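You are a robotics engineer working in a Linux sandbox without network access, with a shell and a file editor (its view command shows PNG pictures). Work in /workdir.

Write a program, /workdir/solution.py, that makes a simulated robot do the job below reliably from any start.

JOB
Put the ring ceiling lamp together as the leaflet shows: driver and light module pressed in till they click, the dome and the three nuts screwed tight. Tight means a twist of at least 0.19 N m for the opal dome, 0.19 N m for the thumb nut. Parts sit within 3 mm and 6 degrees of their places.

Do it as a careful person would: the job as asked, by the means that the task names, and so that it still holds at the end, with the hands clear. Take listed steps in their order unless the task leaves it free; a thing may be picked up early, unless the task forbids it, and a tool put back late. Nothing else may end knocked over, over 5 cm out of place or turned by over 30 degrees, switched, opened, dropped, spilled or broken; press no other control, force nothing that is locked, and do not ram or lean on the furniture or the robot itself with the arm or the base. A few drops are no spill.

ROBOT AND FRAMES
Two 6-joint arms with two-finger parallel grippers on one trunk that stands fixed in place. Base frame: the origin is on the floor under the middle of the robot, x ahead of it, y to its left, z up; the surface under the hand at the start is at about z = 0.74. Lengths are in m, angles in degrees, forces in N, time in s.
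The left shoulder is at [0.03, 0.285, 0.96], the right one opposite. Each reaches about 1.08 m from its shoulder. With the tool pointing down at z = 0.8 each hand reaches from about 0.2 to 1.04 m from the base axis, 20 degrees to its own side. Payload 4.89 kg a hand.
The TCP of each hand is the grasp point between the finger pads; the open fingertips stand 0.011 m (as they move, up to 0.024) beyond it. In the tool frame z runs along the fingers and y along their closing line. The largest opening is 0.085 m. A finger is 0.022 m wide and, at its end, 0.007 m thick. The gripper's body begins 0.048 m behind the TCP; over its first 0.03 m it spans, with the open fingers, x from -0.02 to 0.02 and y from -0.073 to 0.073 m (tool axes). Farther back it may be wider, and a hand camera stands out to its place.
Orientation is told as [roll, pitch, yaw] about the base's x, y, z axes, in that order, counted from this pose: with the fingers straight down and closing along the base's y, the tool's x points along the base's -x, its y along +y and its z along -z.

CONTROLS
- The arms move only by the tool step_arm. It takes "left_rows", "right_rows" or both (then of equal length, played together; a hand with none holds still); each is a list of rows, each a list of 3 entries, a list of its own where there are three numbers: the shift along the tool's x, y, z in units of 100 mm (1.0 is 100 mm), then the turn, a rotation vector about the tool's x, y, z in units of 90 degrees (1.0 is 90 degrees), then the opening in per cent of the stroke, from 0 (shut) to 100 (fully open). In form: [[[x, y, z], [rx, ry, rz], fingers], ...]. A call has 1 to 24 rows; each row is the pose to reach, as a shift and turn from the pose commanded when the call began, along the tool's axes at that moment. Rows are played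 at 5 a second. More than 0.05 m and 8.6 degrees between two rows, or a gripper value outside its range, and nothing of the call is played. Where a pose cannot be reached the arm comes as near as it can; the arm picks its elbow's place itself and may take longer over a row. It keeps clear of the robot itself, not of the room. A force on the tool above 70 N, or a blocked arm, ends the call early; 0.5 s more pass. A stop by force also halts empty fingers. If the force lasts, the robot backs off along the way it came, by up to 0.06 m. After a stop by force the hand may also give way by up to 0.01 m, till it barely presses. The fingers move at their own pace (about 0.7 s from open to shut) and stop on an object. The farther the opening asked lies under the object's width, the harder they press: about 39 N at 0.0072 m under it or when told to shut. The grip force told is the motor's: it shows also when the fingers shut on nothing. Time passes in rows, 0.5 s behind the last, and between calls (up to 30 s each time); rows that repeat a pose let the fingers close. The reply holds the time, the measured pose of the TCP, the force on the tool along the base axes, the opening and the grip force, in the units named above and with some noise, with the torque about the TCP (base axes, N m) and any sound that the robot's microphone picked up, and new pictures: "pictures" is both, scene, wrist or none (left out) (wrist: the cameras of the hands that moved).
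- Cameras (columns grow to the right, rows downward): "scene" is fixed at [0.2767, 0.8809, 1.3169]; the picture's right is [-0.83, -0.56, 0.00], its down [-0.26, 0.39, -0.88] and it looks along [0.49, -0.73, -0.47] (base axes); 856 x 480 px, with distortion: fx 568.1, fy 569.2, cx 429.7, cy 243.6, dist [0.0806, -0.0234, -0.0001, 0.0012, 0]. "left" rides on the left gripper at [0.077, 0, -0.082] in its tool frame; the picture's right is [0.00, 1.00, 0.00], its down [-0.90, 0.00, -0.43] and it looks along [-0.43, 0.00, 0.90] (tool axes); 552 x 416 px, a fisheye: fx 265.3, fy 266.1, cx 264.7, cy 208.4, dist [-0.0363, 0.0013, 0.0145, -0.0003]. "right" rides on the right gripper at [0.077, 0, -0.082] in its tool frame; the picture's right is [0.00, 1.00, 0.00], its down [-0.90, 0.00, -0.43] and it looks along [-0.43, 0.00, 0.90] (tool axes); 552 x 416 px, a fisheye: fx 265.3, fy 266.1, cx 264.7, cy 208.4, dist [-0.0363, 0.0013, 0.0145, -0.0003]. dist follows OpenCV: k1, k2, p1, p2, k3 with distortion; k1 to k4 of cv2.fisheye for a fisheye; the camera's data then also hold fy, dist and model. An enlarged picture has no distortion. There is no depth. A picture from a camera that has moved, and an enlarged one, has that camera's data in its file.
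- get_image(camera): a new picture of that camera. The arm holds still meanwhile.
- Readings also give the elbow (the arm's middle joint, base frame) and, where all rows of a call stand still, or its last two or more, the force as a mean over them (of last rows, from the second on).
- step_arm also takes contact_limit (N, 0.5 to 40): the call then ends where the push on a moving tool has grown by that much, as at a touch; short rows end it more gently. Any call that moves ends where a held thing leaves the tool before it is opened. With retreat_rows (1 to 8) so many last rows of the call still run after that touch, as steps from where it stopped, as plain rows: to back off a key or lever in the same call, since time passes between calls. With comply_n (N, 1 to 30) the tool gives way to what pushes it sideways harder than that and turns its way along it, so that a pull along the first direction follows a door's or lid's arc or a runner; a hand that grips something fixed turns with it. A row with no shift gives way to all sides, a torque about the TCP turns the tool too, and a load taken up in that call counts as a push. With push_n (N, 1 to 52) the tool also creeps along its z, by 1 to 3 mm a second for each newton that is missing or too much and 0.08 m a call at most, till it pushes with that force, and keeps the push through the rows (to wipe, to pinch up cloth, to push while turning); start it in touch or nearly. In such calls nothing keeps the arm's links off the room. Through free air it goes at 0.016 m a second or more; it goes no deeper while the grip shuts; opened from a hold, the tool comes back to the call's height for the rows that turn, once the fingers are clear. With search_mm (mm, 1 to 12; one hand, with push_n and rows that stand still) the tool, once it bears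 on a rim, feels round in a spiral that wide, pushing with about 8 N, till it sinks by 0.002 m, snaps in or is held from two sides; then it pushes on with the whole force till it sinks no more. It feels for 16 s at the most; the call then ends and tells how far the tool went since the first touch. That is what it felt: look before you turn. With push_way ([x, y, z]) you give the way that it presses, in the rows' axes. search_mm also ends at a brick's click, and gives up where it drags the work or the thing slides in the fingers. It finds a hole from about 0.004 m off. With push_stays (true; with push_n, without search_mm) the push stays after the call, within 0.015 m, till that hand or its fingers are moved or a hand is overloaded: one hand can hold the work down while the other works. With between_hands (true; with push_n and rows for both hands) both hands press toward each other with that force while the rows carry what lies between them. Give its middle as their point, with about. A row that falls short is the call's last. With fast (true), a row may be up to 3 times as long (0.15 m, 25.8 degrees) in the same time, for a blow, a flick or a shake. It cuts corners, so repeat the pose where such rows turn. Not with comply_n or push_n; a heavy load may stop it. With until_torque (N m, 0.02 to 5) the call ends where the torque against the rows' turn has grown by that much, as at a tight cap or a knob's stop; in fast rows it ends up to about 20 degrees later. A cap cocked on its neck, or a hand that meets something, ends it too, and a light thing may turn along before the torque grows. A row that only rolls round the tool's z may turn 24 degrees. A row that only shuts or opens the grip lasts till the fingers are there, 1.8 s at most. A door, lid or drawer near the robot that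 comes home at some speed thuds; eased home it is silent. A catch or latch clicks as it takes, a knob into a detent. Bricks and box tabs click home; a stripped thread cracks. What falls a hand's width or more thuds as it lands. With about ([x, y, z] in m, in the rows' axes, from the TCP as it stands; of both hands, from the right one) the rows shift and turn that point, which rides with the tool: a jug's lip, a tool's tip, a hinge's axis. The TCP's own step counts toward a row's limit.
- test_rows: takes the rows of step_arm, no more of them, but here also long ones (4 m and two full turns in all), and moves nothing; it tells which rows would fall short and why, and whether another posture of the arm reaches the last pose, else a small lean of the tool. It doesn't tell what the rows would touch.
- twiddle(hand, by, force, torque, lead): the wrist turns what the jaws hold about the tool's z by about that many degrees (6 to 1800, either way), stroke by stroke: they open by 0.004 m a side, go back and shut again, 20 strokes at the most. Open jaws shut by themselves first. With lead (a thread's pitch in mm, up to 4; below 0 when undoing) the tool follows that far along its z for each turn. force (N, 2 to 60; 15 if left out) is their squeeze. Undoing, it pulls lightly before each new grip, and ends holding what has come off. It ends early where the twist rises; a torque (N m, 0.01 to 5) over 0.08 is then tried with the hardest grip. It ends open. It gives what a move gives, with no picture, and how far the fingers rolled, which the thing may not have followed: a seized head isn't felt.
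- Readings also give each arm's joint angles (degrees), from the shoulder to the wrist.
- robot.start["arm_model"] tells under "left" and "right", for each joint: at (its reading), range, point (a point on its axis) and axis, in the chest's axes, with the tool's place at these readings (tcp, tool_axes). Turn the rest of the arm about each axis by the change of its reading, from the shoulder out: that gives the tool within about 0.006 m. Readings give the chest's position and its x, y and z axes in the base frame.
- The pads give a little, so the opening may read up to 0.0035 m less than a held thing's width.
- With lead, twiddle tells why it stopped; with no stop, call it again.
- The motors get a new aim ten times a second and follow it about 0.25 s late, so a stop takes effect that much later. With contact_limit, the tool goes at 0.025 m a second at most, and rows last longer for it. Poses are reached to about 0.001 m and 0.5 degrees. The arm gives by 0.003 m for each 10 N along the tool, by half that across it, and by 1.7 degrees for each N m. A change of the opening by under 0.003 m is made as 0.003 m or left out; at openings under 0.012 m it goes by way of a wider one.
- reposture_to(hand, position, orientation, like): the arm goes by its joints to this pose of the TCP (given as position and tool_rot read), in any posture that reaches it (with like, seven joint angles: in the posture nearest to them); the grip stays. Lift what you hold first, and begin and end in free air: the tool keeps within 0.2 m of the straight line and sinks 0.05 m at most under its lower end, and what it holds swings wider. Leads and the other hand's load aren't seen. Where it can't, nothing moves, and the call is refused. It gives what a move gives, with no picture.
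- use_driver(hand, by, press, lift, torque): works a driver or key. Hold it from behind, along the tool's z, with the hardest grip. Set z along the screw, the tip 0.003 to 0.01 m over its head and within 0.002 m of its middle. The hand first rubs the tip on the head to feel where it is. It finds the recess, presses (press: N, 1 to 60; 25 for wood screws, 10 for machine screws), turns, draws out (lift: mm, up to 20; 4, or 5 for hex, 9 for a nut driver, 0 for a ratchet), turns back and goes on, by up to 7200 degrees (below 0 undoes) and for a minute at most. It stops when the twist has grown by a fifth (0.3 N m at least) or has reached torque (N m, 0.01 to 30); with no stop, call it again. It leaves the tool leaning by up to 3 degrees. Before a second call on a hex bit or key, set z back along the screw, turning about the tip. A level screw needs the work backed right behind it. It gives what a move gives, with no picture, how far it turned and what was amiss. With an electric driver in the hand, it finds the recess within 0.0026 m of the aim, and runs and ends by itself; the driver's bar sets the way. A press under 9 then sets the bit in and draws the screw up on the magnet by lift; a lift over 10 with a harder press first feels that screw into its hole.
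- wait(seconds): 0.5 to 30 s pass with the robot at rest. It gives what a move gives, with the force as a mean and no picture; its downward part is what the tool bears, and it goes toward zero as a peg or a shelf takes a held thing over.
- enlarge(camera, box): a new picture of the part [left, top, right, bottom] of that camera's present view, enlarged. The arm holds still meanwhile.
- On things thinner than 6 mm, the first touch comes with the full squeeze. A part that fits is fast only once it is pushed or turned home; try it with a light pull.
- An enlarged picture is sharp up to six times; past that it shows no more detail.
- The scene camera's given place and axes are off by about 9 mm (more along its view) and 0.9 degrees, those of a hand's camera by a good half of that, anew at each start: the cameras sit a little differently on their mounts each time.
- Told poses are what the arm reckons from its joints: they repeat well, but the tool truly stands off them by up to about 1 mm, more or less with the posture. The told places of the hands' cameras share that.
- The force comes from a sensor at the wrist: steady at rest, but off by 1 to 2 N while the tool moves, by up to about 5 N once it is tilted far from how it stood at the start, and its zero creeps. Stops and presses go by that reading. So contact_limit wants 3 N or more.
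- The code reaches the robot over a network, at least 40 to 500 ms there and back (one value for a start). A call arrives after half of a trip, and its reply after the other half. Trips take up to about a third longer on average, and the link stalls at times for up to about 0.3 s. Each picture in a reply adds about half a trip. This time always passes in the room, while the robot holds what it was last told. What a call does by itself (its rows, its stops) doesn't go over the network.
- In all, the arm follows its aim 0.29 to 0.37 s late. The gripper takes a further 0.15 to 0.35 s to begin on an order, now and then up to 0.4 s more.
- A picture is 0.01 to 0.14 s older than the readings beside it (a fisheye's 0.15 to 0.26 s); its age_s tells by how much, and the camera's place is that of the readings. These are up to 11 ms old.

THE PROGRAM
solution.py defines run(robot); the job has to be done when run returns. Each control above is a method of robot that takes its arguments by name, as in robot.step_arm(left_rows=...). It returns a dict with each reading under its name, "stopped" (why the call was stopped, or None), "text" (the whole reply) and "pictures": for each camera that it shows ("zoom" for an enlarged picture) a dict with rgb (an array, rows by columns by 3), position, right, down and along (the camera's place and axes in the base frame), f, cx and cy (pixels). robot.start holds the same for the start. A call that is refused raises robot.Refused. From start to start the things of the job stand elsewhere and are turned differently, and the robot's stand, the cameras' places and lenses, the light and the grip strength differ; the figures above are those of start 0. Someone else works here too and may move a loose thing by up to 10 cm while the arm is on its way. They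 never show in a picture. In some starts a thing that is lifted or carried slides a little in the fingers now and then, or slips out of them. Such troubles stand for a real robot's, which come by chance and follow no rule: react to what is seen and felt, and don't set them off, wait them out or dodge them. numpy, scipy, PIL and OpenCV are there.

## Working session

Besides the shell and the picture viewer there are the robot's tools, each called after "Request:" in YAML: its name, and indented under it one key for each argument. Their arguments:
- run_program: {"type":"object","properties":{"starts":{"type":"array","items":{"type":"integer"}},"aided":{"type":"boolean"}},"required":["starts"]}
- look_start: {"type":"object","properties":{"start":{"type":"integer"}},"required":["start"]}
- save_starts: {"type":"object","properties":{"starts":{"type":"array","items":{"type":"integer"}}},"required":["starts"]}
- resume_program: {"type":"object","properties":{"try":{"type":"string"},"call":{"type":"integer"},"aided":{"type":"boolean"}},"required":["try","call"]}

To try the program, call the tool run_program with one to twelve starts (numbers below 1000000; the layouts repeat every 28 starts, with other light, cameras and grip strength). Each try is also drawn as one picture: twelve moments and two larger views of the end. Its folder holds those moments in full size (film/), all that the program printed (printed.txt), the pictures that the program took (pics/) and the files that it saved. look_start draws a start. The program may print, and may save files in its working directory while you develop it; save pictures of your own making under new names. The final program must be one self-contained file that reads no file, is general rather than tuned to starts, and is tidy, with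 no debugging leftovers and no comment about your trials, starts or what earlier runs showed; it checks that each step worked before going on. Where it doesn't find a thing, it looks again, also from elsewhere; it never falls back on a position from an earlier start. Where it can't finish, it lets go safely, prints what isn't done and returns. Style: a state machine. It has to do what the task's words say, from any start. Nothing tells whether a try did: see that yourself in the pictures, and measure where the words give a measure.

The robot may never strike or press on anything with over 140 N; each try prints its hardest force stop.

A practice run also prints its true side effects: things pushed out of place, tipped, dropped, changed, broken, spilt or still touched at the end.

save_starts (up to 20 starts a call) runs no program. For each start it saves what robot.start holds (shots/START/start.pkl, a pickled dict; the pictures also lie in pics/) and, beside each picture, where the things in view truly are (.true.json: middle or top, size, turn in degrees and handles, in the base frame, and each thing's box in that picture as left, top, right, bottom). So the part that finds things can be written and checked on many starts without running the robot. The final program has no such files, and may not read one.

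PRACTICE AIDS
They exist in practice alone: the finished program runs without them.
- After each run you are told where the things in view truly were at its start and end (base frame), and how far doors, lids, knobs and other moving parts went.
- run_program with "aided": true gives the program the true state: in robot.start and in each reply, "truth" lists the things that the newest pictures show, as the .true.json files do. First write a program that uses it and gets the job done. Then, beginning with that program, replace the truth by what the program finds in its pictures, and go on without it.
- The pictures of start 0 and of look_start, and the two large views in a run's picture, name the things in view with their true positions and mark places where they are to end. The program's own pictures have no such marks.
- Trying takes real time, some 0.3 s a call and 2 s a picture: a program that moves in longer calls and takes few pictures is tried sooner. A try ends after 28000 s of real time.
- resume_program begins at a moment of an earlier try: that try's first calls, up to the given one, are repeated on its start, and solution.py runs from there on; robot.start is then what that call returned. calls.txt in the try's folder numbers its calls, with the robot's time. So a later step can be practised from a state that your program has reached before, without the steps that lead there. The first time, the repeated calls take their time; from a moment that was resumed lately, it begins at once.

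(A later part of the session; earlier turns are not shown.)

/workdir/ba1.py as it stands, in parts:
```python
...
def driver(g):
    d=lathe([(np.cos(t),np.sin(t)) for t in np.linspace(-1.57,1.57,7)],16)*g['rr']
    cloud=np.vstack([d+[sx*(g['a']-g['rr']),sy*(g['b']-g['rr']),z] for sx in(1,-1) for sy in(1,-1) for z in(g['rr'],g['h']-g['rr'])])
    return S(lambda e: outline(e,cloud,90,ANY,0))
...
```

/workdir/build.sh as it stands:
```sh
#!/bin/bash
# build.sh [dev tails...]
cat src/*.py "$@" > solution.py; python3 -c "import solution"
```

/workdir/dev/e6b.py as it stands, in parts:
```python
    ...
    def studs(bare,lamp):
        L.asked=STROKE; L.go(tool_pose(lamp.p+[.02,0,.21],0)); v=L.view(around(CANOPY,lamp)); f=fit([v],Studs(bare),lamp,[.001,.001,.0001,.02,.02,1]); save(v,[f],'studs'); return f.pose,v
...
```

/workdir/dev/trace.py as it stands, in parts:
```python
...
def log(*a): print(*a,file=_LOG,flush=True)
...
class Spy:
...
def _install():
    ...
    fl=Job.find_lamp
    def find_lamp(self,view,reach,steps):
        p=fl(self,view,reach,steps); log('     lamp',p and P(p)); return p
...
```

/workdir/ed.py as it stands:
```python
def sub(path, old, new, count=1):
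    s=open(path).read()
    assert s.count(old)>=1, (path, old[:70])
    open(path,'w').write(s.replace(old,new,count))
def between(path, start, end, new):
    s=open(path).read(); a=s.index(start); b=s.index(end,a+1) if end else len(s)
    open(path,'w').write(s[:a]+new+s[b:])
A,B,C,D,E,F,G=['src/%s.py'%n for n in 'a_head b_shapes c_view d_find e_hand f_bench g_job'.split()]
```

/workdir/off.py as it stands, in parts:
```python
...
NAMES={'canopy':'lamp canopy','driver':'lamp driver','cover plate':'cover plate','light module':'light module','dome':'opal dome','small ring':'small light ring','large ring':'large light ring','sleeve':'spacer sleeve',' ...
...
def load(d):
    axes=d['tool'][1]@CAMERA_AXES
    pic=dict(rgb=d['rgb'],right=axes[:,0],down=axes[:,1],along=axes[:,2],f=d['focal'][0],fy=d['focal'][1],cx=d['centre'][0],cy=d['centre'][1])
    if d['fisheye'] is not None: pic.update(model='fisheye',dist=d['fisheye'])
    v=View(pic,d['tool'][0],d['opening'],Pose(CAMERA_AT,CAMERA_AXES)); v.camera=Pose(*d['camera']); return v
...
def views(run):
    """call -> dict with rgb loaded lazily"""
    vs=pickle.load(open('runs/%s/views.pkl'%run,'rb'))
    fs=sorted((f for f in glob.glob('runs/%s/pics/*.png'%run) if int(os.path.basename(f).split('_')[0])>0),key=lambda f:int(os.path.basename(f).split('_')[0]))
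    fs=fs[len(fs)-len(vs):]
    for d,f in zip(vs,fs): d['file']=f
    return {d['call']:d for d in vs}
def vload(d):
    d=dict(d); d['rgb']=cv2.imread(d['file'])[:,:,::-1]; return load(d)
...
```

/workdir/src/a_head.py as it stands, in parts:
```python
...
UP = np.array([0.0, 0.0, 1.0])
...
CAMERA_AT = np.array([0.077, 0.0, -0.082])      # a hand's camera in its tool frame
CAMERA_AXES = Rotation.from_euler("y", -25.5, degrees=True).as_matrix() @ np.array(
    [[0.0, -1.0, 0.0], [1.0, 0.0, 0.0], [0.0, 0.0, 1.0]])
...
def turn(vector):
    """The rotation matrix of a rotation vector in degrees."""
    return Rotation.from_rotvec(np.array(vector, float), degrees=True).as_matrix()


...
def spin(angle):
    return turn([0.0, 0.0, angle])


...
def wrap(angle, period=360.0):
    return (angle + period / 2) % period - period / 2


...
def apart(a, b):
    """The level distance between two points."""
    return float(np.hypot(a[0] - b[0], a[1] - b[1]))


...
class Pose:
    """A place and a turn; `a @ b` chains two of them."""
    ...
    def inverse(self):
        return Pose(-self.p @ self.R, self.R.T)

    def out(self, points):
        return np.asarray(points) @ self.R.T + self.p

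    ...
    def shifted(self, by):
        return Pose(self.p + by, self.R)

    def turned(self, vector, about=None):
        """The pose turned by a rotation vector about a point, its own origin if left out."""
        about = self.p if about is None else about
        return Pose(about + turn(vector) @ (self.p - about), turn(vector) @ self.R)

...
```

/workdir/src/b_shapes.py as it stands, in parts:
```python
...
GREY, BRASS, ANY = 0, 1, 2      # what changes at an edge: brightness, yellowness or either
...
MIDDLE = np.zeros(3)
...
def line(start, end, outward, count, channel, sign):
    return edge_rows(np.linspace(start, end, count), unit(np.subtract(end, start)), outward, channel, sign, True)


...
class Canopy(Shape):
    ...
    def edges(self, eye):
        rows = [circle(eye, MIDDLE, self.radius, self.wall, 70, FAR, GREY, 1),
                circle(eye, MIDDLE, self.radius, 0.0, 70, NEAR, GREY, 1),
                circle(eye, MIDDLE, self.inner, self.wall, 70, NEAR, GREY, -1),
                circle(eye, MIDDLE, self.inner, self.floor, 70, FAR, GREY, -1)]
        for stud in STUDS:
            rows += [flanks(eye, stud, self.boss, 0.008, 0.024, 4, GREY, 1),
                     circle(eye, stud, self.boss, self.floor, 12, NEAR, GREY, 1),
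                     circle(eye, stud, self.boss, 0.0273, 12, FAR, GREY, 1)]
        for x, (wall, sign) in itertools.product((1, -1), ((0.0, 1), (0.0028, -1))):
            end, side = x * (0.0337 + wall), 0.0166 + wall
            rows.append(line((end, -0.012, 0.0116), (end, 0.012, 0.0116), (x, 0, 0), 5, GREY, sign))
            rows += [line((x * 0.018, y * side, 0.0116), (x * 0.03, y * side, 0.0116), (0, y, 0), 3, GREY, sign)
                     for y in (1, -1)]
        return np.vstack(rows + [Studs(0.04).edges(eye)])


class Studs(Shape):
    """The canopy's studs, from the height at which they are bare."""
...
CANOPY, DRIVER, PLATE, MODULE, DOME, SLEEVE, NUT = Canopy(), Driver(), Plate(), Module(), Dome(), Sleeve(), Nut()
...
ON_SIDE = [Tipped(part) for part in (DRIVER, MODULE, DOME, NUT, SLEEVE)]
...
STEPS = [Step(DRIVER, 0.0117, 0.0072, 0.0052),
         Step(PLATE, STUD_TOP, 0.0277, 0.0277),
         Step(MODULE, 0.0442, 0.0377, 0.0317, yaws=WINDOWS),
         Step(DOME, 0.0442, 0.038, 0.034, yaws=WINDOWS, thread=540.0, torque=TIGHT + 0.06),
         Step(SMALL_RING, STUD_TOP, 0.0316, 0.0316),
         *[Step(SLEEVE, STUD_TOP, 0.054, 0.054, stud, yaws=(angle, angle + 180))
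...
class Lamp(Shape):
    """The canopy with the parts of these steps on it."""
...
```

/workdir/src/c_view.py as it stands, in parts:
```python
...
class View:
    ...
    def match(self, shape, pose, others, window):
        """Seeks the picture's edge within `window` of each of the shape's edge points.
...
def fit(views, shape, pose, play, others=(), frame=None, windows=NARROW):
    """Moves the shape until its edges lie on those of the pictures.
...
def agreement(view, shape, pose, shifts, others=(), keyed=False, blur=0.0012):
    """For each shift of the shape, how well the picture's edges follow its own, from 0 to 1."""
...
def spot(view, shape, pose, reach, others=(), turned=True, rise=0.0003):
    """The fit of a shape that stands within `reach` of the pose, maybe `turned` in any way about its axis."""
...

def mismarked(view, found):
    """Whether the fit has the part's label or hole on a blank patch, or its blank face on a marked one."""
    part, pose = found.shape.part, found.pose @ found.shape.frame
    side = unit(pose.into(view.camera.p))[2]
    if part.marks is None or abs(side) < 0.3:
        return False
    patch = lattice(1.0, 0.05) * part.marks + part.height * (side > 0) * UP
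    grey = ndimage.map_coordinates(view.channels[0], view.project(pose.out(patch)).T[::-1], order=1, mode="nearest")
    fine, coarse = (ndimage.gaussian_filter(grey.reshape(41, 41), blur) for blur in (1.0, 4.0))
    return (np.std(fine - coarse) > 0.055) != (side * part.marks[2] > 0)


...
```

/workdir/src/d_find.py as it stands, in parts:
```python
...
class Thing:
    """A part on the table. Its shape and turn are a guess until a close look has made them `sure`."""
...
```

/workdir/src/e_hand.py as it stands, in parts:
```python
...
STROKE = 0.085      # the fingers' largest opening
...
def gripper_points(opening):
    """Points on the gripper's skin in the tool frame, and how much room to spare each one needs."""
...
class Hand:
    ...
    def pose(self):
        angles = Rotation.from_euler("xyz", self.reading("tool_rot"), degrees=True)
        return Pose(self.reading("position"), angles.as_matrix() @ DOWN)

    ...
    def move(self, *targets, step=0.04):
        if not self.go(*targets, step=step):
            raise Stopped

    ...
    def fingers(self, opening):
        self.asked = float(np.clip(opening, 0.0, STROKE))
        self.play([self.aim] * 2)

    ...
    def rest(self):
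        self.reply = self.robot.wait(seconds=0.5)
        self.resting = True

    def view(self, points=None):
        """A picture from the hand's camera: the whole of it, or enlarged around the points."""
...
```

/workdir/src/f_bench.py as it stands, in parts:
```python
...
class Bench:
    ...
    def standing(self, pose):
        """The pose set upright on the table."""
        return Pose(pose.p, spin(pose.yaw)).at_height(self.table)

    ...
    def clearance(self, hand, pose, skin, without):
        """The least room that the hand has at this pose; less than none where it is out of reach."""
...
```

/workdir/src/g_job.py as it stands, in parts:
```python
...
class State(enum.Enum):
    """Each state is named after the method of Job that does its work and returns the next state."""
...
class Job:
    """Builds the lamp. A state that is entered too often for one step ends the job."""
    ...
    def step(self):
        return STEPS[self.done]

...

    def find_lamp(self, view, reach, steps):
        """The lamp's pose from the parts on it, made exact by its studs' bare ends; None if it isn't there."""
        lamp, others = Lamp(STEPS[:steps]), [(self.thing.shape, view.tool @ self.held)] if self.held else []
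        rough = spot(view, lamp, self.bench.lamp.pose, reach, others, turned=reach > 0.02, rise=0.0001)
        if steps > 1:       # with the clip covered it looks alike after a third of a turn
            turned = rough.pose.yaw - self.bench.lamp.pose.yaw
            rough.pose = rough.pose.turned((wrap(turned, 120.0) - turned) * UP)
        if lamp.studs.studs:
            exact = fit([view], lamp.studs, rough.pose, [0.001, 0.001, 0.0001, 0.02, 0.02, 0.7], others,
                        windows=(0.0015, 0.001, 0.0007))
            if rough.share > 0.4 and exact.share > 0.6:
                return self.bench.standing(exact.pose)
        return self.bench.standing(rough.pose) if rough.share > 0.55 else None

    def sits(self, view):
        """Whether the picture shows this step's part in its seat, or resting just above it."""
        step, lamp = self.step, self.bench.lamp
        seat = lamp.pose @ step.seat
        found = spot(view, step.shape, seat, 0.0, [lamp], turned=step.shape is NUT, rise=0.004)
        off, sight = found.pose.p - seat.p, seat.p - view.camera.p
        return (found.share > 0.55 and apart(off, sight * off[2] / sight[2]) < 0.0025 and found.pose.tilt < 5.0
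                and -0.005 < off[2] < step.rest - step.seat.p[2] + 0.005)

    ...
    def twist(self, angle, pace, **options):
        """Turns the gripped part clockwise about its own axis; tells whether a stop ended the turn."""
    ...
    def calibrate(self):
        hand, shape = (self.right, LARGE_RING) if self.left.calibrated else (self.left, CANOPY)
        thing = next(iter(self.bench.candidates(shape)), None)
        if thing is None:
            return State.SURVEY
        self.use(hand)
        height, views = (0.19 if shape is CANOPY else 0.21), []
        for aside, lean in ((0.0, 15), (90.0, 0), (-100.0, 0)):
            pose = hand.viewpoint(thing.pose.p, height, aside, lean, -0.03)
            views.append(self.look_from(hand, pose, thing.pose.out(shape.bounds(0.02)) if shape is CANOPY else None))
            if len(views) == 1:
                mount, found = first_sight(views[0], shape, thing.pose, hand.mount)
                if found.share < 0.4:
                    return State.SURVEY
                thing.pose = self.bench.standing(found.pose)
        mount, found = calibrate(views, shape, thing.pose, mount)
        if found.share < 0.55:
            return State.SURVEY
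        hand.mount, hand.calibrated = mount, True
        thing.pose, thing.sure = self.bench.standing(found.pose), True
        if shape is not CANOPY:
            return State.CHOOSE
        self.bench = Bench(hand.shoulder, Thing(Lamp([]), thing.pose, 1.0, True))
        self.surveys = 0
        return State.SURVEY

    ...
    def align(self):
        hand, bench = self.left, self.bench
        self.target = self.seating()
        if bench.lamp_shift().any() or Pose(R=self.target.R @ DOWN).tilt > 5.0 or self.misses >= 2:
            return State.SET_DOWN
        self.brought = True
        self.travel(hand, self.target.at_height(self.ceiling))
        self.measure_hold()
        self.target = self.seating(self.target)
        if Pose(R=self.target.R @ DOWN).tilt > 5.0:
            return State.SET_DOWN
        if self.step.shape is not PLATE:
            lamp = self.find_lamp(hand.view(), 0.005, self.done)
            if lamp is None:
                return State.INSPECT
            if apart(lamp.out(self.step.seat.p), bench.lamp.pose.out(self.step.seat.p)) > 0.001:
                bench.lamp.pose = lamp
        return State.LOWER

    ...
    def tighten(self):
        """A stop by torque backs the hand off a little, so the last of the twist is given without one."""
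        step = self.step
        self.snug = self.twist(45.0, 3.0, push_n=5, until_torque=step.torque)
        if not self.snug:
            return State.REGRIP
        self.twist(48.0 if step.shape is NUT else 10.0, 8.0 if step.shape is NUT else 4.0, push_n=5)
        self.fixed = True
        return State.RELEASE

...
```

```bash
cd /workdir; grep -h VERIFY runs/026_*/log.txt; grep -h "sea3" runs/026_start[34]/log.txt | cut -c1-200; sed -n 20,75p runs/026_start32/log.txt | cut -c1-200
```

```text
VERIFY -0.07 0.08:-1 0.09:-1 0.12:-1 0.14:-1 0.14:-1 0.13:-1 0.13:-1 0.19:-1 0.13:-1 0.20:-2 0.11:-2 0.13:-2
VERIFY -0.05 0.12:+0 0.19:+0 0.07:+0 0.17:+0 0.04:+0 0.09:+0 0.06:+0 0.05:+0 0.06:+0 0.02:+0 0.06:+0 0.11:+0
VERIFY 0.0 0.24:-1 0.29:-1
VERIFY 0.02 0.14:-1 0.14:-1 0.16:-1 0.13:-1 0.11:-2 0.13:-2 0.14:-2 0.12:-3 0.14:-3 0.12:-3 0.20:-3 0.16:-4
VERIFY -0.01 0.02:+0 0.06:+0 0.06:-1 0.05:-1 0.09:-1 0.07:-1 0.09:-1 0.09:-1 0.11:-1 0.13:-2 0.15:-2 0.10:-3
VERIFY 0.03 0.14:-1 0.13:-1 0.10:-1 0.13:-2 0.13:-2 0.10:-2 0.16:-2 0.11:-3 0.08:-3 0.10:-3 0.13:-3 0.16:-4
     c74 l pus6,sea3 p[676.3, 141.3, 774.6] F[0.0, 0.5, 0.5] T[-0.02, 0.02, 0.01] w65.9 g42 row 4: it sank and bears again, or is held from two sides 
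     c142 l pus6,sea3 p[678.3, 142.4, 814.9] F[1.1, -0.2, -1.0] T[-0.03, 0.09, 0.0] w39.1 g42 row 4: it sank and bears again, or is held from two sides 
     c180 l pus6,sea3 p[676.8, 140.9, 813.0] F[0.8, 0.3, 0.5] T[-0.03, 0.07, 0.01] w57.6 g43 row 4: it sank and bears again, or is held from two sides 
     c438 l pus6,sea3 p[743.0, 145.9, 876.9] F[0.3, -0.3, 0.4] T[0.07, 0.03, 0.01] w24.9 g43 row 4: it sank and bears again, or is held from two sides 
     c550 l pus6,sea3 p[640.5, 196.7, 876.8] F[0.9, -0.3, 0.5] T[-0.05, 0.1, 0.0] w24.9 g43 row 4: it sank and bears again, or is held from two sides 
     c104 l pus6,sea3 p[787.9, 53.2, 773.8] F[-5.5, -1.5, 5.3] T[0.06, 0.1, 0.14] w66.0 g25  
c63 t126 cpu19 CHOOSE driver w85.3
c63 t126 cpu19 LOOK driver w85.3 [driver (785.5 231.8 740.0 l0.0,0.0 y30.0)]
     f010 pic67 identify driver (787.5 230.6 740.3 l0.0,0.0 y29.9) sh 0.99 n 90 next driver on its head 0.99, driver on its side 0.56
c67 t130 cpu22 PICK driver w85.3
     grasp ('left', '(787.5 230.6 766.5 l0.0,-0.0 y-60.1)', 0.066, True, 'roll -55 stretch 0.643')
     f011 pic70 spot driver (787.7 230.8 740.6 l0.0,0.0 y29.9) sh 0.97 n 90
     f012 pic79 spot_held driver (787.0 230.3 785.1 l0.4,0.1 y29.8) sh 1.00 n 67 held (-0.3 -0.1 26.3 l-0.1,0.2 y-90.1)
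c79 t150 cpu22 ALIGN driver w66.0
     f013 pic82 spot_held driver (799.2 61.6 884.0 l0.6,0.6 y28.4) sh 1.00 n 67 held (0.1 -0.2 26.1 l0.1,0.8 y-90.0)
     f014 pic83 spot lamp (799.1 62.0 740.0 l0.0,0.0 y28.2) sh 0.76 n 206
     lamp (799.2 61.8 740.0 l0.0,0.0 y28.2)
c83 t155 cpu23 LOWER driver w66.0
     f015 pic88 spot_held driver (801.7 61.2 759.7 l0.0,0.1 y28.5) sh 0.88 n 67 held (0.0 -0.2 26.1 l-0.0,0.7 y-90.1)
     c93 l con6 p[801.8, 61.7, 780.0] F[-0.4, -0.1, 1.2] T[0.05, -0.05, 0.03] w66.0 g34 row 4: CONTACT 
     c94 l pus6,sea3 p[798.2, 61.6, 779.8] F[0.2, -2.2, 5.2] T[0.08, -0.16, -0.04] w66.0 g34  
c97 t197 cpu23 ALIGN driver w66.0
     f016 pic100 spot_held driver (799.4 61.9 880.7 l0.8,0.3 y28.7) sh 1.00 n 68 held (0.3 -0.1 29.7 l-0.0,1.3 y-90.2)
     f017 pic101 spot lamp (799.1 62.3 740.0 l0.0,0.0 y28.3) sh 0.73 n 200
     lamp (799.1 62.1 740.0 l0.0,0.0 y28.3)
c101 t200 cpu23 LOWER driver w66.0
     f018 pic106 spot_held driver (799.8 61.4 759.6 l0.4,0.2 y28.3) sh 0.93 n 68 held (0.2 -0.1 29.9 l-0.2,1.4 y-90.3)
     c108 l con8,com2 p[799.9, 61.9, 783.5] F[0.0, -0.2, 0.9] T[0.04, -0.05, 0.01] w66.0 g33 row 7: CONTACT 
     c109 l con8,com2 p[799.9, 61.7, 783.3] F[-0.3, -0.2, 1.3] T[0.05, -0.04, 0.03] w66.0 g34 row 5: CONTACT 
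     c110 l pus6,sea3 p[797.1, 61.4, 783.4] F[0.4, -1.2, 5.6] T[-0.05, -0.06, 0.01] w66.0 g34  
c113 t240 cpu23 ALIGN driver w66.0
c113 t240 cpu23 SET_DOWN driver w66.0
     f019 pic116 spot_held driver (640.9 241.5 760.8 l0.0,-0.2 y28.7) sh 0.97 n 68 held (0.2 0.0 29.9 l-0.4,1.2 y-90.4)
     c119 l con4 p[639.9, 240.2, 770.7] F[0.2, 0.0, 0.7] T[0.02, -0.02, 0.02] w66.0 g34 row 7: CONTACT 
c121 t253 cpu24 INSPECT driver w81.9
     f020 pic125 spot lamp (799.4 61.9 740.1 l0.0,0.0 y28.3) sh 0.79 n 307
     lamp (799.5 61.9 740.0 l0.0,0.0 y28.3)
c125 t259 cpu24 CHOOSE driver w85.3
c125 t259 cpu24 LOOK driver w85.3 [driver (640.0 240.0 740.0 l0.0,0.0 y28.6)]
     f021 pic129 identify driver (639.6 239.7 740.2 l0.0,0.0 y28.0) sh 1.00 n 90 next driver on its head 0.99, driver on its side 0.59
c129 t263 cpu27 PICK driver w85.3
     grasp ('left', '(639.6 239.7 766.5 l0.0,-0.0 y-62.0)', 0.066, True, 'roll -57 stretch 0.496')
     f022 pic132 spot driver (639.9 240.0 740.5 l0.0,0.0 y28.0) sh 0.97 n 90
     f023 pic141 spot_held driver (639.9 239.1 785.1 l0.4,0.3 y27.9) sh 1.00 n 67 held (-0.4 -0.1 26.4 l-0.2,0.6 y-90.1)
c141 t284 cpu27 ALIGN driver w66.0
     f024 pic144 spot_held driver (799.8 63.7 883.9 l0.3,0.1 y28.5) sh 1.00 n 67 held (-0.1 -0.1 26.2 l-0.3,0.8 y-90.2)
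     f025 pic145 spot lamp (799.2 62.2 740.0 l0.0,0.0 y28.4) sh 0.70 n 193
     lamp (799.4 62.1 740.0 l0.0,0.0 y28.4)
c145 t288 cpu28 LOWER driver w66.0
     f026 pic150 spot_held driver (800.4 62.7 760.0 l-0.3,-0.4 y28.6) sh 0.84 n 67 held (-0.2 -0.1 26.2 l-0.4,0.5 y-90.2)
     c152 l con8,com2 p[799.2, 62.5, 779.8] F[0.2, 0.7, 0.8] T[-0.06, 0.04, 0.02] w66.0 g34 row 7: CONTACT 
     c153 l con8,com2 p[799.2, 62.4, 779.8] F[0.9, 0.5, 0.7] T[-0.1, 0.05, 0.02] w66.0 g34 row 5: CONTACT 
     c154 l pus6,sea3 p[796.8, 63.3, 779.9] F[0.0, -1.9, 5.6] T[0.07, -0.07, 0.0] w66.0 g34  
c157 t329 cpu28 ALIGN driver w66.0
     f027 pic160 spot_held driver (799.7 62.5 883.4 l0.0,-0.1 y28.3) sh 1.00 n 67 held (-0.1 -0.1 26.1 l-0.3,0.6 y-90.1)
     f028 pic161 spot lamp (799.3 62.2 740.0 l0.0,0.0 y28.3) sh 0.71 n 200
     lamp (799.4 62.1 740.0 l0.0,0.0 y28.3)
c161 t331 cpu28 LOWER driver w66.0
     f029 pic166 spot_held driver (799.6 62.4 759.3 l0.1,-0.1 y28.3) sh 0.90 n 67 held (-0.3 -0.1 26.3 l-0.3,0.7 y-90.1)
     c168 l con8,com2 p[800.0, 62.7, 780.1] F[0.8, 0.1, 0.6] T[-0.03, 0.07, 0.03] w66.0 g34 row 7: CONTACT 
     c169 l con8,com2 p[800.0, 62.7, 780.1] F[0.2, -0.1, 1.2] T[-0.02, 0.03, 0.03] w66.0 g34 row 5: CONTACT 
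     c170 l pus6,sea3 p[797.4, 62.2, 779.8] F[0.4, -1.4, 4.9] T[0.04, -0.06, 0.0] w66.0 g33  
```

```bash
cd /workdir; ./build.sh dev/common.py; cat > tt.py <<'E'
from off import *
import re
for run in sorted(sum((glob.glob('runs/%s_*'%a) for a in sys.argv[1:]),[])):
    vs=pickle.load(open(run+'/views.pkl','rb')); L=open(run+'/log.txt').read().split('\n'); out=[]; g=0
    for i,l in enumerate(L):
        m=re.match(r'c(\d+) .* TURN (nut|dome) w',l)
        if m: c0=int(m.group(1)); kind=m.group(2); p=[float(x) for x in re.search(r'p\[(.*?)\]',L[i+1]).group(1).split(',')]
        if ' pus5 p' in l:
            g=re.search(r' g(\d+)',l).group(1); c1=int(l.split()[0][1:])
            a=[v for v in vs if v['call']<=c0][-1]; b=[v for v in vs if v['call']>c1][0]
            def get(v,name,near=None):
                ts=[t for t in v['truth'] if t['name']==name]
                return min(ts,key=lambda t:apart(t['centre'],np.array(p)/1000))['yaw'] if ts else np.nan
            name=NAMES[kind]; a2=[v for v in vs if v['call']<=c0 and any(t['name']=='lamp canopy' for t in v['truth'])][-1]
            d=(get(a,name)-get(a2,'lamp canopy'))-(get(b,name)-get(b,'lamp canopy'))
            out.append('%s%+.0f'%(kind[0],wrap(d-(540 if kind=='dome' else 0))))
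    print(run[5:],'grip',g,*out)
E
python3 tt.py 025 026; cat dev/x2.py | head -40
```

```text
025_start12 grip 33 d+0 n+30 n+29 n+32
025_start13 grip 38 d-3 n+37 n+33 n+35
025_start29 grip 27 d+0 n+23 n+22 n+21
025_start3 grip 43 d+0 n+33
025_start30 grip 38 d+1 n+29 n+26 n+29
025_start31 grip 32 d-1 n+25 n+24 n+26
025_start32 grip 34 d+0 n+25 n+27
025_start35 grip 29 d+0 n+21 n+20 n+23
025_start37 grip 34 d+1 n+28 n+27 n+27
025_start38 grip 40 d-4 n+31 n+29 n+28
025_start4 grip 24 d+46 n+23 n+23
025_start9 grip 36 d+0 n+32 n+26 n+29
026_start3 grip 42 d+1 n+32 n+29 n+33
026_start32 grip 0
026_start4 grip 25 d-3 n+24 n+23 n+25

def hook(job,name):
    hand,step=job.left,job.step
    stud=job.bench.lamp.pose.out(step.seat.p)
    def nut():
        r=job.robot.get_image(camera='left')
        t=min((t for t in r['truth'] if step.shape.name in str(t.get('name',''))),key=lambda t:apart(t['centre'],stud))
        return t['yaw'],[t['yaw'] for t in r['truth'] if 'canopy' in t['name']]
    def grip():
        job.snug=True; job.regrip()
    heard=lambda:[l for l in hand.reply['text'].split('\n') if 'heard' in l]
    grip(); log('X start',nut(),hand.reading('gripper_force'))
    for angle,pace in ((8,4),(8,4),(14,7)) if step.shape is DOME else ((24,8),(24,8),(92,23)):
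        job.twist(angle,pace,push_n=4); a=hand.reading('torque')[2]
        log('X plain',angle,pace,'T',a,nut(),heard())
    job.twist(-(90 if step.shape is DOME else 75),8); log('X undone',nut())
    for k in range(15):
        job.twist(6,3,push_n=4); a=hand.reading('torque')[2]
        log('X step T',a,nut(),heard())
    return 'END'
```

```bash
cd /workdir; for r in runs/019_* runs/02[012]_*; do echo $r; grep "^X" $r/log.txt | cut -c1-60 | tr '\n' ';' | sed 's/X step T//g; s/\[\]//g'; echo; head -3 $r/log.txt | cut -c1-100; grep -m1 "^try\|resum" $r/calls.txt $r/printed.txt | head -2; done
```

```text
runs/019_start6

start 59.0 0.03 24.9
roll 1.2 T 0.19 0.11 w24.8 58.0
roll 2.5 T 0.17 0.10 w24.8 58.0
runs/020_start6
X start 59.0 25.1;X plain 24 3 T 0.15 58.0 ;X plain 24 8 T 0.25 49.0 ;X plain 46 23 T 0.22 47.0 ;X plain 92 23 T 0.21 46.0 ;X until 0.12 49.0 -> 49.0 True -0.22;X until 0.16 93.0 -> 54.0 True -0.08;X until 0.19 102.0 -> 54.0 True -0.09;X until 0.22 101.0 -> 51.0 False 0.21;X until 0.26 94.0 -> 50.0 False 0.27;X until 0.3 93.0 -> 50.0 False 0.23;X twiddle 0.19 96.0 -> 59.0 the twist at the wrist rose to t;X twiddle 0.3 104.0 -> 49.0 None clock: 1019.6 left_position;
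X start 59.0 25.1
     c529 l pus4 p[744.0, 232.7, 869.3] F[1.0, 1.1, 4.7] T[-0.04, 0.14, 0.15] w24.8 g25  
X plain 24 3 T 0.15 58.0 []
runs/021_start3
X start (-6.0, [-86.0]) 42.8;X plain 24 8 T 0.13 (-11.0, [-86.0]) ;X plain 24 8 T 0.29 (-15.0, [-86.0]) ;X plain 92 23 T 0.33 (-21.0, [-86.0]) ;X undone (46.0, [-86.0]); 0.02 (41.0, [-86.0]) ; 0.08 (35.0, [-86.0]) ; 0.06 (29.0, [-86.0]) ; 0.1 (23.0, [-86.0]) ; 0.08 (17.0, [-86.0]) ; 0.14 (11.0, [-86.0]) ; 0.18 (6.0, [-86.0]) ; 0.22 (1.0, [-86.0]) ; 0.25 (-4.0, [-86.0]) ; 0.32 (-9.0, [-86.0]) ; 0.37 (-14.0, [-86.0]) ; 0.36 (-15.0, [-86.0]) ; 0.32 (-16.0, [-86.0]) ; 0.35 (-16.0, [-86.0]) ; 0.24 (-17.0, [-86.0]) ;
X start (-6.0, [-86.0]) 42.8
     c533 l pus4 p[742.9, 145.9, 872.8] F[-0.4, 0.0, 3.8] T[0.05, 0.05, 0.13] w24.9 g43  
X plain 24 8 T 0.13 (-11.0, [-86.0]) []
runs/022_start3
X start (-141.0, [-86.0]) 42.8;X plain 8 4 T 0.37 (-148.0, [-86.0]) ;X plain 8 4 T 0.38 (-153.0, [-86.0]) ;X plain 14 7 T 0.86 (-159.0, [-92.0]) ;X undone (-93.0, [-92.0]); 0.04 (-98.0, [-92.0]) ; 0.04 (-104.0, [-92.0]) ; 0.05 (-110.0, [-92.0]) ; 0.04 (-116.0, [-92.0]) ; 0.04 (-122.0, [-92.0]) ; 0.04 (-129.0, [-92.0]) ; 0.11 (-134.0, [-92.0]) ; 0.19 (-140.0, [-92.0]) ; 0.23 (-146.0, [-92.0]) ; 0.34 (-152.0, [-92.0]) ; 0.36 (-158.0, [-92.0]) ; 0.95 (-161.0, [-94.0]) ; 0.95 (-166.0, [-100.0]) ; 0.86 (-171.0, [-104.0]) ; 0.77 (-175.0, [-108.0]) ;
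X start (-141.0, [-86.0]) 42.8
     c242 l pus4 p[676.6, 141.8, 811.3] F[-1.6, 0.8, 6.7] T[-0.03, 0.11, 0.37] w57.6 g43  
X plain 8 4 T 0.37 (-148.0, [-86.0]) []
```

```bash
cd /workdir; cat > /tmp/e.py <<'E'
from ed import *
sub(B,'''        for x, (wall, sign) in itertools.product((1, -1), ((0.0, 1), (0.0028, -1))):
            end, side = x * (0.0337 + wall), 0.0166 + wall
            rows.append(line((end, -0.012, 0.0116), (end, 0.012, 0.0116), (x, 0, 0), 5, GREY, sign))
            rows += [line((x * 0.018, y * side, 0.0116), (x * 0.03, y * side, 0.0116), (0, y, 0), 3, GREY, sign)
                     for y in (1, -1)]
        return np.vstack(rows + [Studs(0.04).edges(eye)])
''','''        return np.vstack(rows + [Clip().edges(eye), Studs(0.04).edges(eye)])


class Clip(Shape):
    """The walls on the canopy's floor that take the driver."""
    name, blinds = "clip", Canopy.blinds

    def edges(self, eye):
        rows = []
        for x, (wall, sign) in itertools.product((1, -1), ((0.0, 1), (0.0028, -1))):
            end, side = x * (0.0337 + wall), 0.0166 + wall
            rows.append(line((end, -0.012, 0.0116), (end, 0.012, 0.0116), (x, 0, 0), 5, GREY, sign))
            rows += [line((x * 0.018, y * side, 0.0116), (x * 0.03, y * side, 0.0116), (0, y, 0), 3, GREY, sign)
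                     for y in (1, -1)]
        return np.vstack(rows)
''')
E
python3 /tmp/e.py; ./build.sh dev/common.py; cat > t7.py <<'E'
from off import *
import re
ims=[]
for run in sorted(glob.glob('runs/025_*'))+['runs/026_start32']:
    V=views(run[5:]); L=open(run+'/log.txt').read(); out=[]
    m=re.search(r'cal \[(.*?)\] \[(.*?)\] canopy \((\S+) (\S+) \S+ \S+ y(\S+)\)',L)
    mount=Pose(CAMERA_AT,CAMERA_AXES)@Pose(np.array(m.group(1).split(),float)/1000,turn(np.array(m.group(2).split(),float)))
    first=int(re.search(r'c(\d+) .* (LOWER driver)',L).group(1))
    for c,d in V.items():
        if c>first or d['hand']!='left' or d['state'] not in('CALIBRATE','INSPECT'): continue
        t=[t for t in d['truth'] if t['name']=='lamp canopy'][0]
        v=vload(d); v.camera=v.tool@mount
        f=fit([v],CANOPY,Pose([*t['centre'][:2],.74],spin(t['yaw'])),[.002,.002,.0003,.1,.1,1])
        sh=[agreement(v,Clip(),f.pose.turned(a*UP),np.zeros((1,3)),blur=.0006)[0] for a in (0,120,240)]
        s2=[fit([v],Clip(),f.pose.turned(a*UP),[1e-4]*3+[.01]*3,windows=(.001,)).share for a in (0,120,240)]
        out.append('%s%s %s|%s'%(d['state'][0],'z' if d['fisheye'] is None else 'f',' '.join('%.2f'%x for x in sh),' '.join('%.1f'%x for x in s2)))
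    print(run[9:],'; '.join(out))
E
python3 t7.py
```

```text
start12 Cz 0.99 0.06 0.05|1.0 0.1 0.1; Cz 0.95 0.06 0.03|1.0 0.1 0.0; Cz 0.39 0.04 0.07|0.5 0.0 0.0
start13 Cz 0.95 0.05 0.06|1.0 0.1 0.1; Cz 0.98 0.02 0.03|1.0 0.1 0.1; Cz 0.39 0.04 0.06|0.5 0.0 0.0
start29 Cz 0.96 0.05 0.04|1.0 0.1 0.1; Cz 0.89 0.03 0.02|1.0 0.0 0.0; Cz 0.38 0.04 0.05|0.5 0.0 0.0
start3 Cz 0.99 0.06 0.04|1.0 0.1 0.1; Cz 0.97 0.03 0.04|1.0 0.0 0.0; Cz 0.39 0.04 0.06|0.5 0.0 0.0
start30 Cz 0.99 0.05 0.04|1.0 0.1 0.0; Cz 0.96 0.02 0.04|1.0 0.0 0.0; Cz 0.39 0.04 0.07|0.5 0.0 0.0; Iz 0.88 0.04 0.05|1.0 0.0 0.0; If 0.57 0.01 0.01|1.0 0.0 0.0; Iz 0.92 0.03 0.04|1.0 0.0 0.0
start31 Cz 0.99 0.06 0.04|1.0 0.1 0.1; Cz 0.90 0.03 0.03|1.0 0.1 0.1; Cz 0.39 0.04 0.06|0.5 0.0 0.0
start32 Cz 1.00 0.06 0.04|1.0 0.1 0.1; Cz 0.99 0.03 0.04|1.0 0.1 0.1; Cz 0.39 0.04 0.06|0.5 0.0 0.0; Iz 0.90 0.04 0.05|1.0 0.1 0.1; If 0.57 0.01 0.00|1.0 0.0 0.0; Iz 0.96 0.03 0.04|1.0 0.1 0.1
start35 Cz 0.96 0.05 0.04|1.0 0.1 0.1; Cz 0.94 0.02 0.03|1.0 0.0 0.0; Cz 0.38 0.04 0.05|0.5 0.0 0.0
start37 Cz 0.99 0.04 0.04|1.0 0.1 0.1; Cz 0.99 0.03 0.04|1.0 0.0 0.0; Cz 0.39 0.04 0.07|0.5 0.0 0.0
start38 Cz 0.95 0.06 0.04|1.0 0.1 0.1; Cz 0.99 0.02 0.03|1.0 0.1 0.1; Cz 0.32 0.04 0.05|0.4 0.0 0.0
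start4 Cz 0.99 0.05 0.05|1.0 0.1 0.1; Cz 0.97 0.03 0.05|1.0 0.0 0.2; Cz 0.39 0.05 0.07|0.5 0.0 0.0; Iz 0.93 0.04 0.04|1.0 0.1 0.1; If 0.60 0.02 0.02|1.0 0.1 0.1; Iz 0.96 0.03 0.04|1.0 0.0 0.1
start9 Cz 0.99 0.06 0.04|1.0 0.1 0.1; Cz 0.98 0.04 0.04|1.0 0.1 0.1; Cz 0.40 0.05 0.08|0.5 0.0 0.1
start32 Cz 0.99 0.06 0.05|1.0 0.1 0.1; Cz 0.99 0.02 0.03|1.0 0.1 0.1; Cz 0.39 0.04 0.06|0.5 0.0 0.0; Iz 0.89 0.04 0.04|1.0 0.0 0.1; If 0.49 0.01 0.01|1.0 0.0 0.0; Iz 0.95 0.03 0.05|1.0 0.0 0.1
```

```bash
cd /workdir; cat > /tmp/e.py <<'E'
from ed import *
sub(C,'''def mismarked(''','''def clip_turn(view, pose, others=()):
    """The canopy's pose, or that a third of a turn either way if the picture plainly shows its clip there."""
    def score(angle):
        return agreement(view, Clip(), pose.turned(angle * UP), MIDDLE[None], others, blur=0.0006)[0]

    return pose.turned(max((0.0, 120.0, -120.0), key=lambda angle: score(angle) - 0.2 * bool(angle)) * UP)


def mismarked(''')
between(G,'    def find_lamp(self','    def sits(self','''    def find_lamp(self, view, reach, steps):
        """The lamp's pose from the parts on it, made exact by its studs' bare ends; None if it isn't there.

        Only the clip tells the thirds of a turn apart; without it the lamp is taken to have turned least.
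        """
        lamp, before = Lamp(STEPS[:steps]), self.bench.lamp.pose
        others = [(self.thing.shape, view.tool @ self.held)] if self.held else []
        rough = spot(view, lamp, before, reach, others, turned=reach > 0.02, rise=0.0001)
        turned = rough.pose.yaw - before.yaw
        pose = rough.pose.turned((wrap(turned, 120.0) - turned) * UP)
        if steps < 2:
            pose = clip_turn(view, pose, others)
        if lamp.studs.studs:
            exact = fit([view], lamp.studs, pose, [0.001, 0.001, 0.0001, 0.02, 0.02, 0.7], others,
                        windows=(0.0015, 0.001, 0.0007))
            if rough.share > 0.4 and exact.share > 0.6:
                return self.bench.standing(exact.pose)
        return self.bench.standing(pose) if rough.share > 0.55 else None

''')
sub(G,"Thing(Lamp([]), thing.pose, 1.0, True))","Thing(Lamp([]), clip_turn(views[0], thing.pose), 1.0, True))")
sub(G,'''            if apart(lamp.out(self.step.seat.p), bench.lamp.pose.out(self.step.seat.p)) > 0.001:
                bench.lamp.pose = lamp''','''            moved = (bench.lamp.pose @ self.step.seat).inverse() @ lamp @ self.step.seat
            if np.linalg.norm(moved.p) > 0.001 or abs(moved.yaw) > 1.5:
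                bench.lamp.pose = lamp''')
sub(G,'''        self.twist(48.0 if step.shape is NUT else 10.0, 8.0 if step.shape is NUT else 4.0, push_n=5)''','''        self.twist(*((80.0, 16.0) if step.shape is NUT else (10.0, 4.0)), push_n=5)''')
E
python3 /tmp/e.py; ./build.sh dev/trace.py; rm -f log.txt; grep -n "DRAW" -A12 runs/026_start4/log.txt | cut -c1-150 | head -40
```

```text
12:c47 t98 cpu17 DRAW_LAMP driver w85.2
13-c55 t118 cpu17 INSPECT driver w40.0
14-     f007 pic60 spot lamp (800.3 49.5 740.0 l-0.0,-0.0 y-96.7) sh 0.28 n 336
15-     lamp None
16-     f008 pic61 spot lamp (795.9 48.7 740.0 l-0.0,0.0 y-104.0) sh 0.89 n 334
17-     lamp (796.0 48.9 740.0 l0.0,0.0 y-104.1)
18-     f009 pic64 spot lamp (796.0 48.6 740.0 l0.0,-0.0 y-103.9) sh 0.91 n 305
19-     lamp (795.9 48.6 740.0 l0.0,0.0 y-103.9)
20-c64 t130 cpu19 CHOOSE driver w84.8
21:c64 t130 cpu19 DRAW_LAMP driver w84.8
22-c69 t141 cpu19 INSPECT driver w40.0
23-     f010 pic73 spot lamp (794.1 54.2 740.0 l0.0,0.0 y-103.7) sh 0.35 n 333
24-     lamp None
25-     f011 pic74 spot lamp (792.2 54.4 740.0 l0.0,0.0 y-98.7) sh 0.89 n 333
26-     lamp (792.3 54.3 740.0 l0.0,0.0 y-98.7)
27-     f012 pic77 spot lamp (792.4 54.9 740.0 l0.0,-0.0 y-98.7) sh 0.90 n 306
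28-     lamp (792.4 54.8 740.0 l0.0,0.0 y-98.7)
29-c77 t152 cpu21 CHOOSE driver w85.2
30-c77 t152 cpu21 LOOK driver w85.2 [driver (786.7 228.6 740.0 l0.0,0.0 y30.0)]
31-     f013 pic81 identify driver (788.3 231.8 740.3 l0.0,0.0 y29.0) sh 1.00 n 90 next driver on its head 1.00, driver on its side 0.68, light module
32-c81 t156 cpu24 PICK driver w85.2
33-     grasp ('left', '(788.3 231.8 766.6 l0.0,-0.0 y-61.0)', 0.066, True, 'roll -56 stretch 0.643')
```

```bash
cd /workdir; cat > dev/x5.py <<'E'

def hook(job,name):
    pick=Job.pick; n=collections.Counter(); odd=int(job.robot.start['left_position'][2]*1e4)%2
    def pick2(self):
        part=self.thing.shape.part
        if part not in (DRIVER,MODULE,DOME,SLEEVE): return pick(self)
        if n[part]==1 and self.thing.shape in ON_SIDE and part is not SLEEVE and odd:
            n[part]+=1; self.thing.pose=self.thing.pose.turned(180*UP); log('X flipped')
        s=pick(self)
        if n[part]==0 and s is State.ALIGN:
            n[part]+=1; hand=self.hand
            hand.move(hand.aim.shifted(.02*UP))
            mid=(hand.pose@self.held).out([0,0,part.height/2])
            cands=[hand.aim.turned(a*hand.aim.R[:,k],mid) for a in (60,-60,48,-48) for k in ((0,) if part is DRIVER and False else (1,))]
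            skin=gripper_points(STROKE)
            ok=[p for p in cands if self.bench.clearance(hand,p,skin,None)>.005]
            if not ok: log('X no tilt'); n[part]=0; return s
            hand.move(ok[0]); hand.fingers(STROKE); hand.rest(); hand.fingers(0.0); log('X dropped',part.name)
            return State.RECOVER
        return s
    Job.pick=pick2
    ins=Job.inspect
    def inspect(self):
        s=ins(self)
        if self.done==6: return State.FINISH
        return s
    Job.inspect=inspect
E
./build.sh dev/trace.py dev/x5.py; rm -f log.txt
```

```text
(no output)
```

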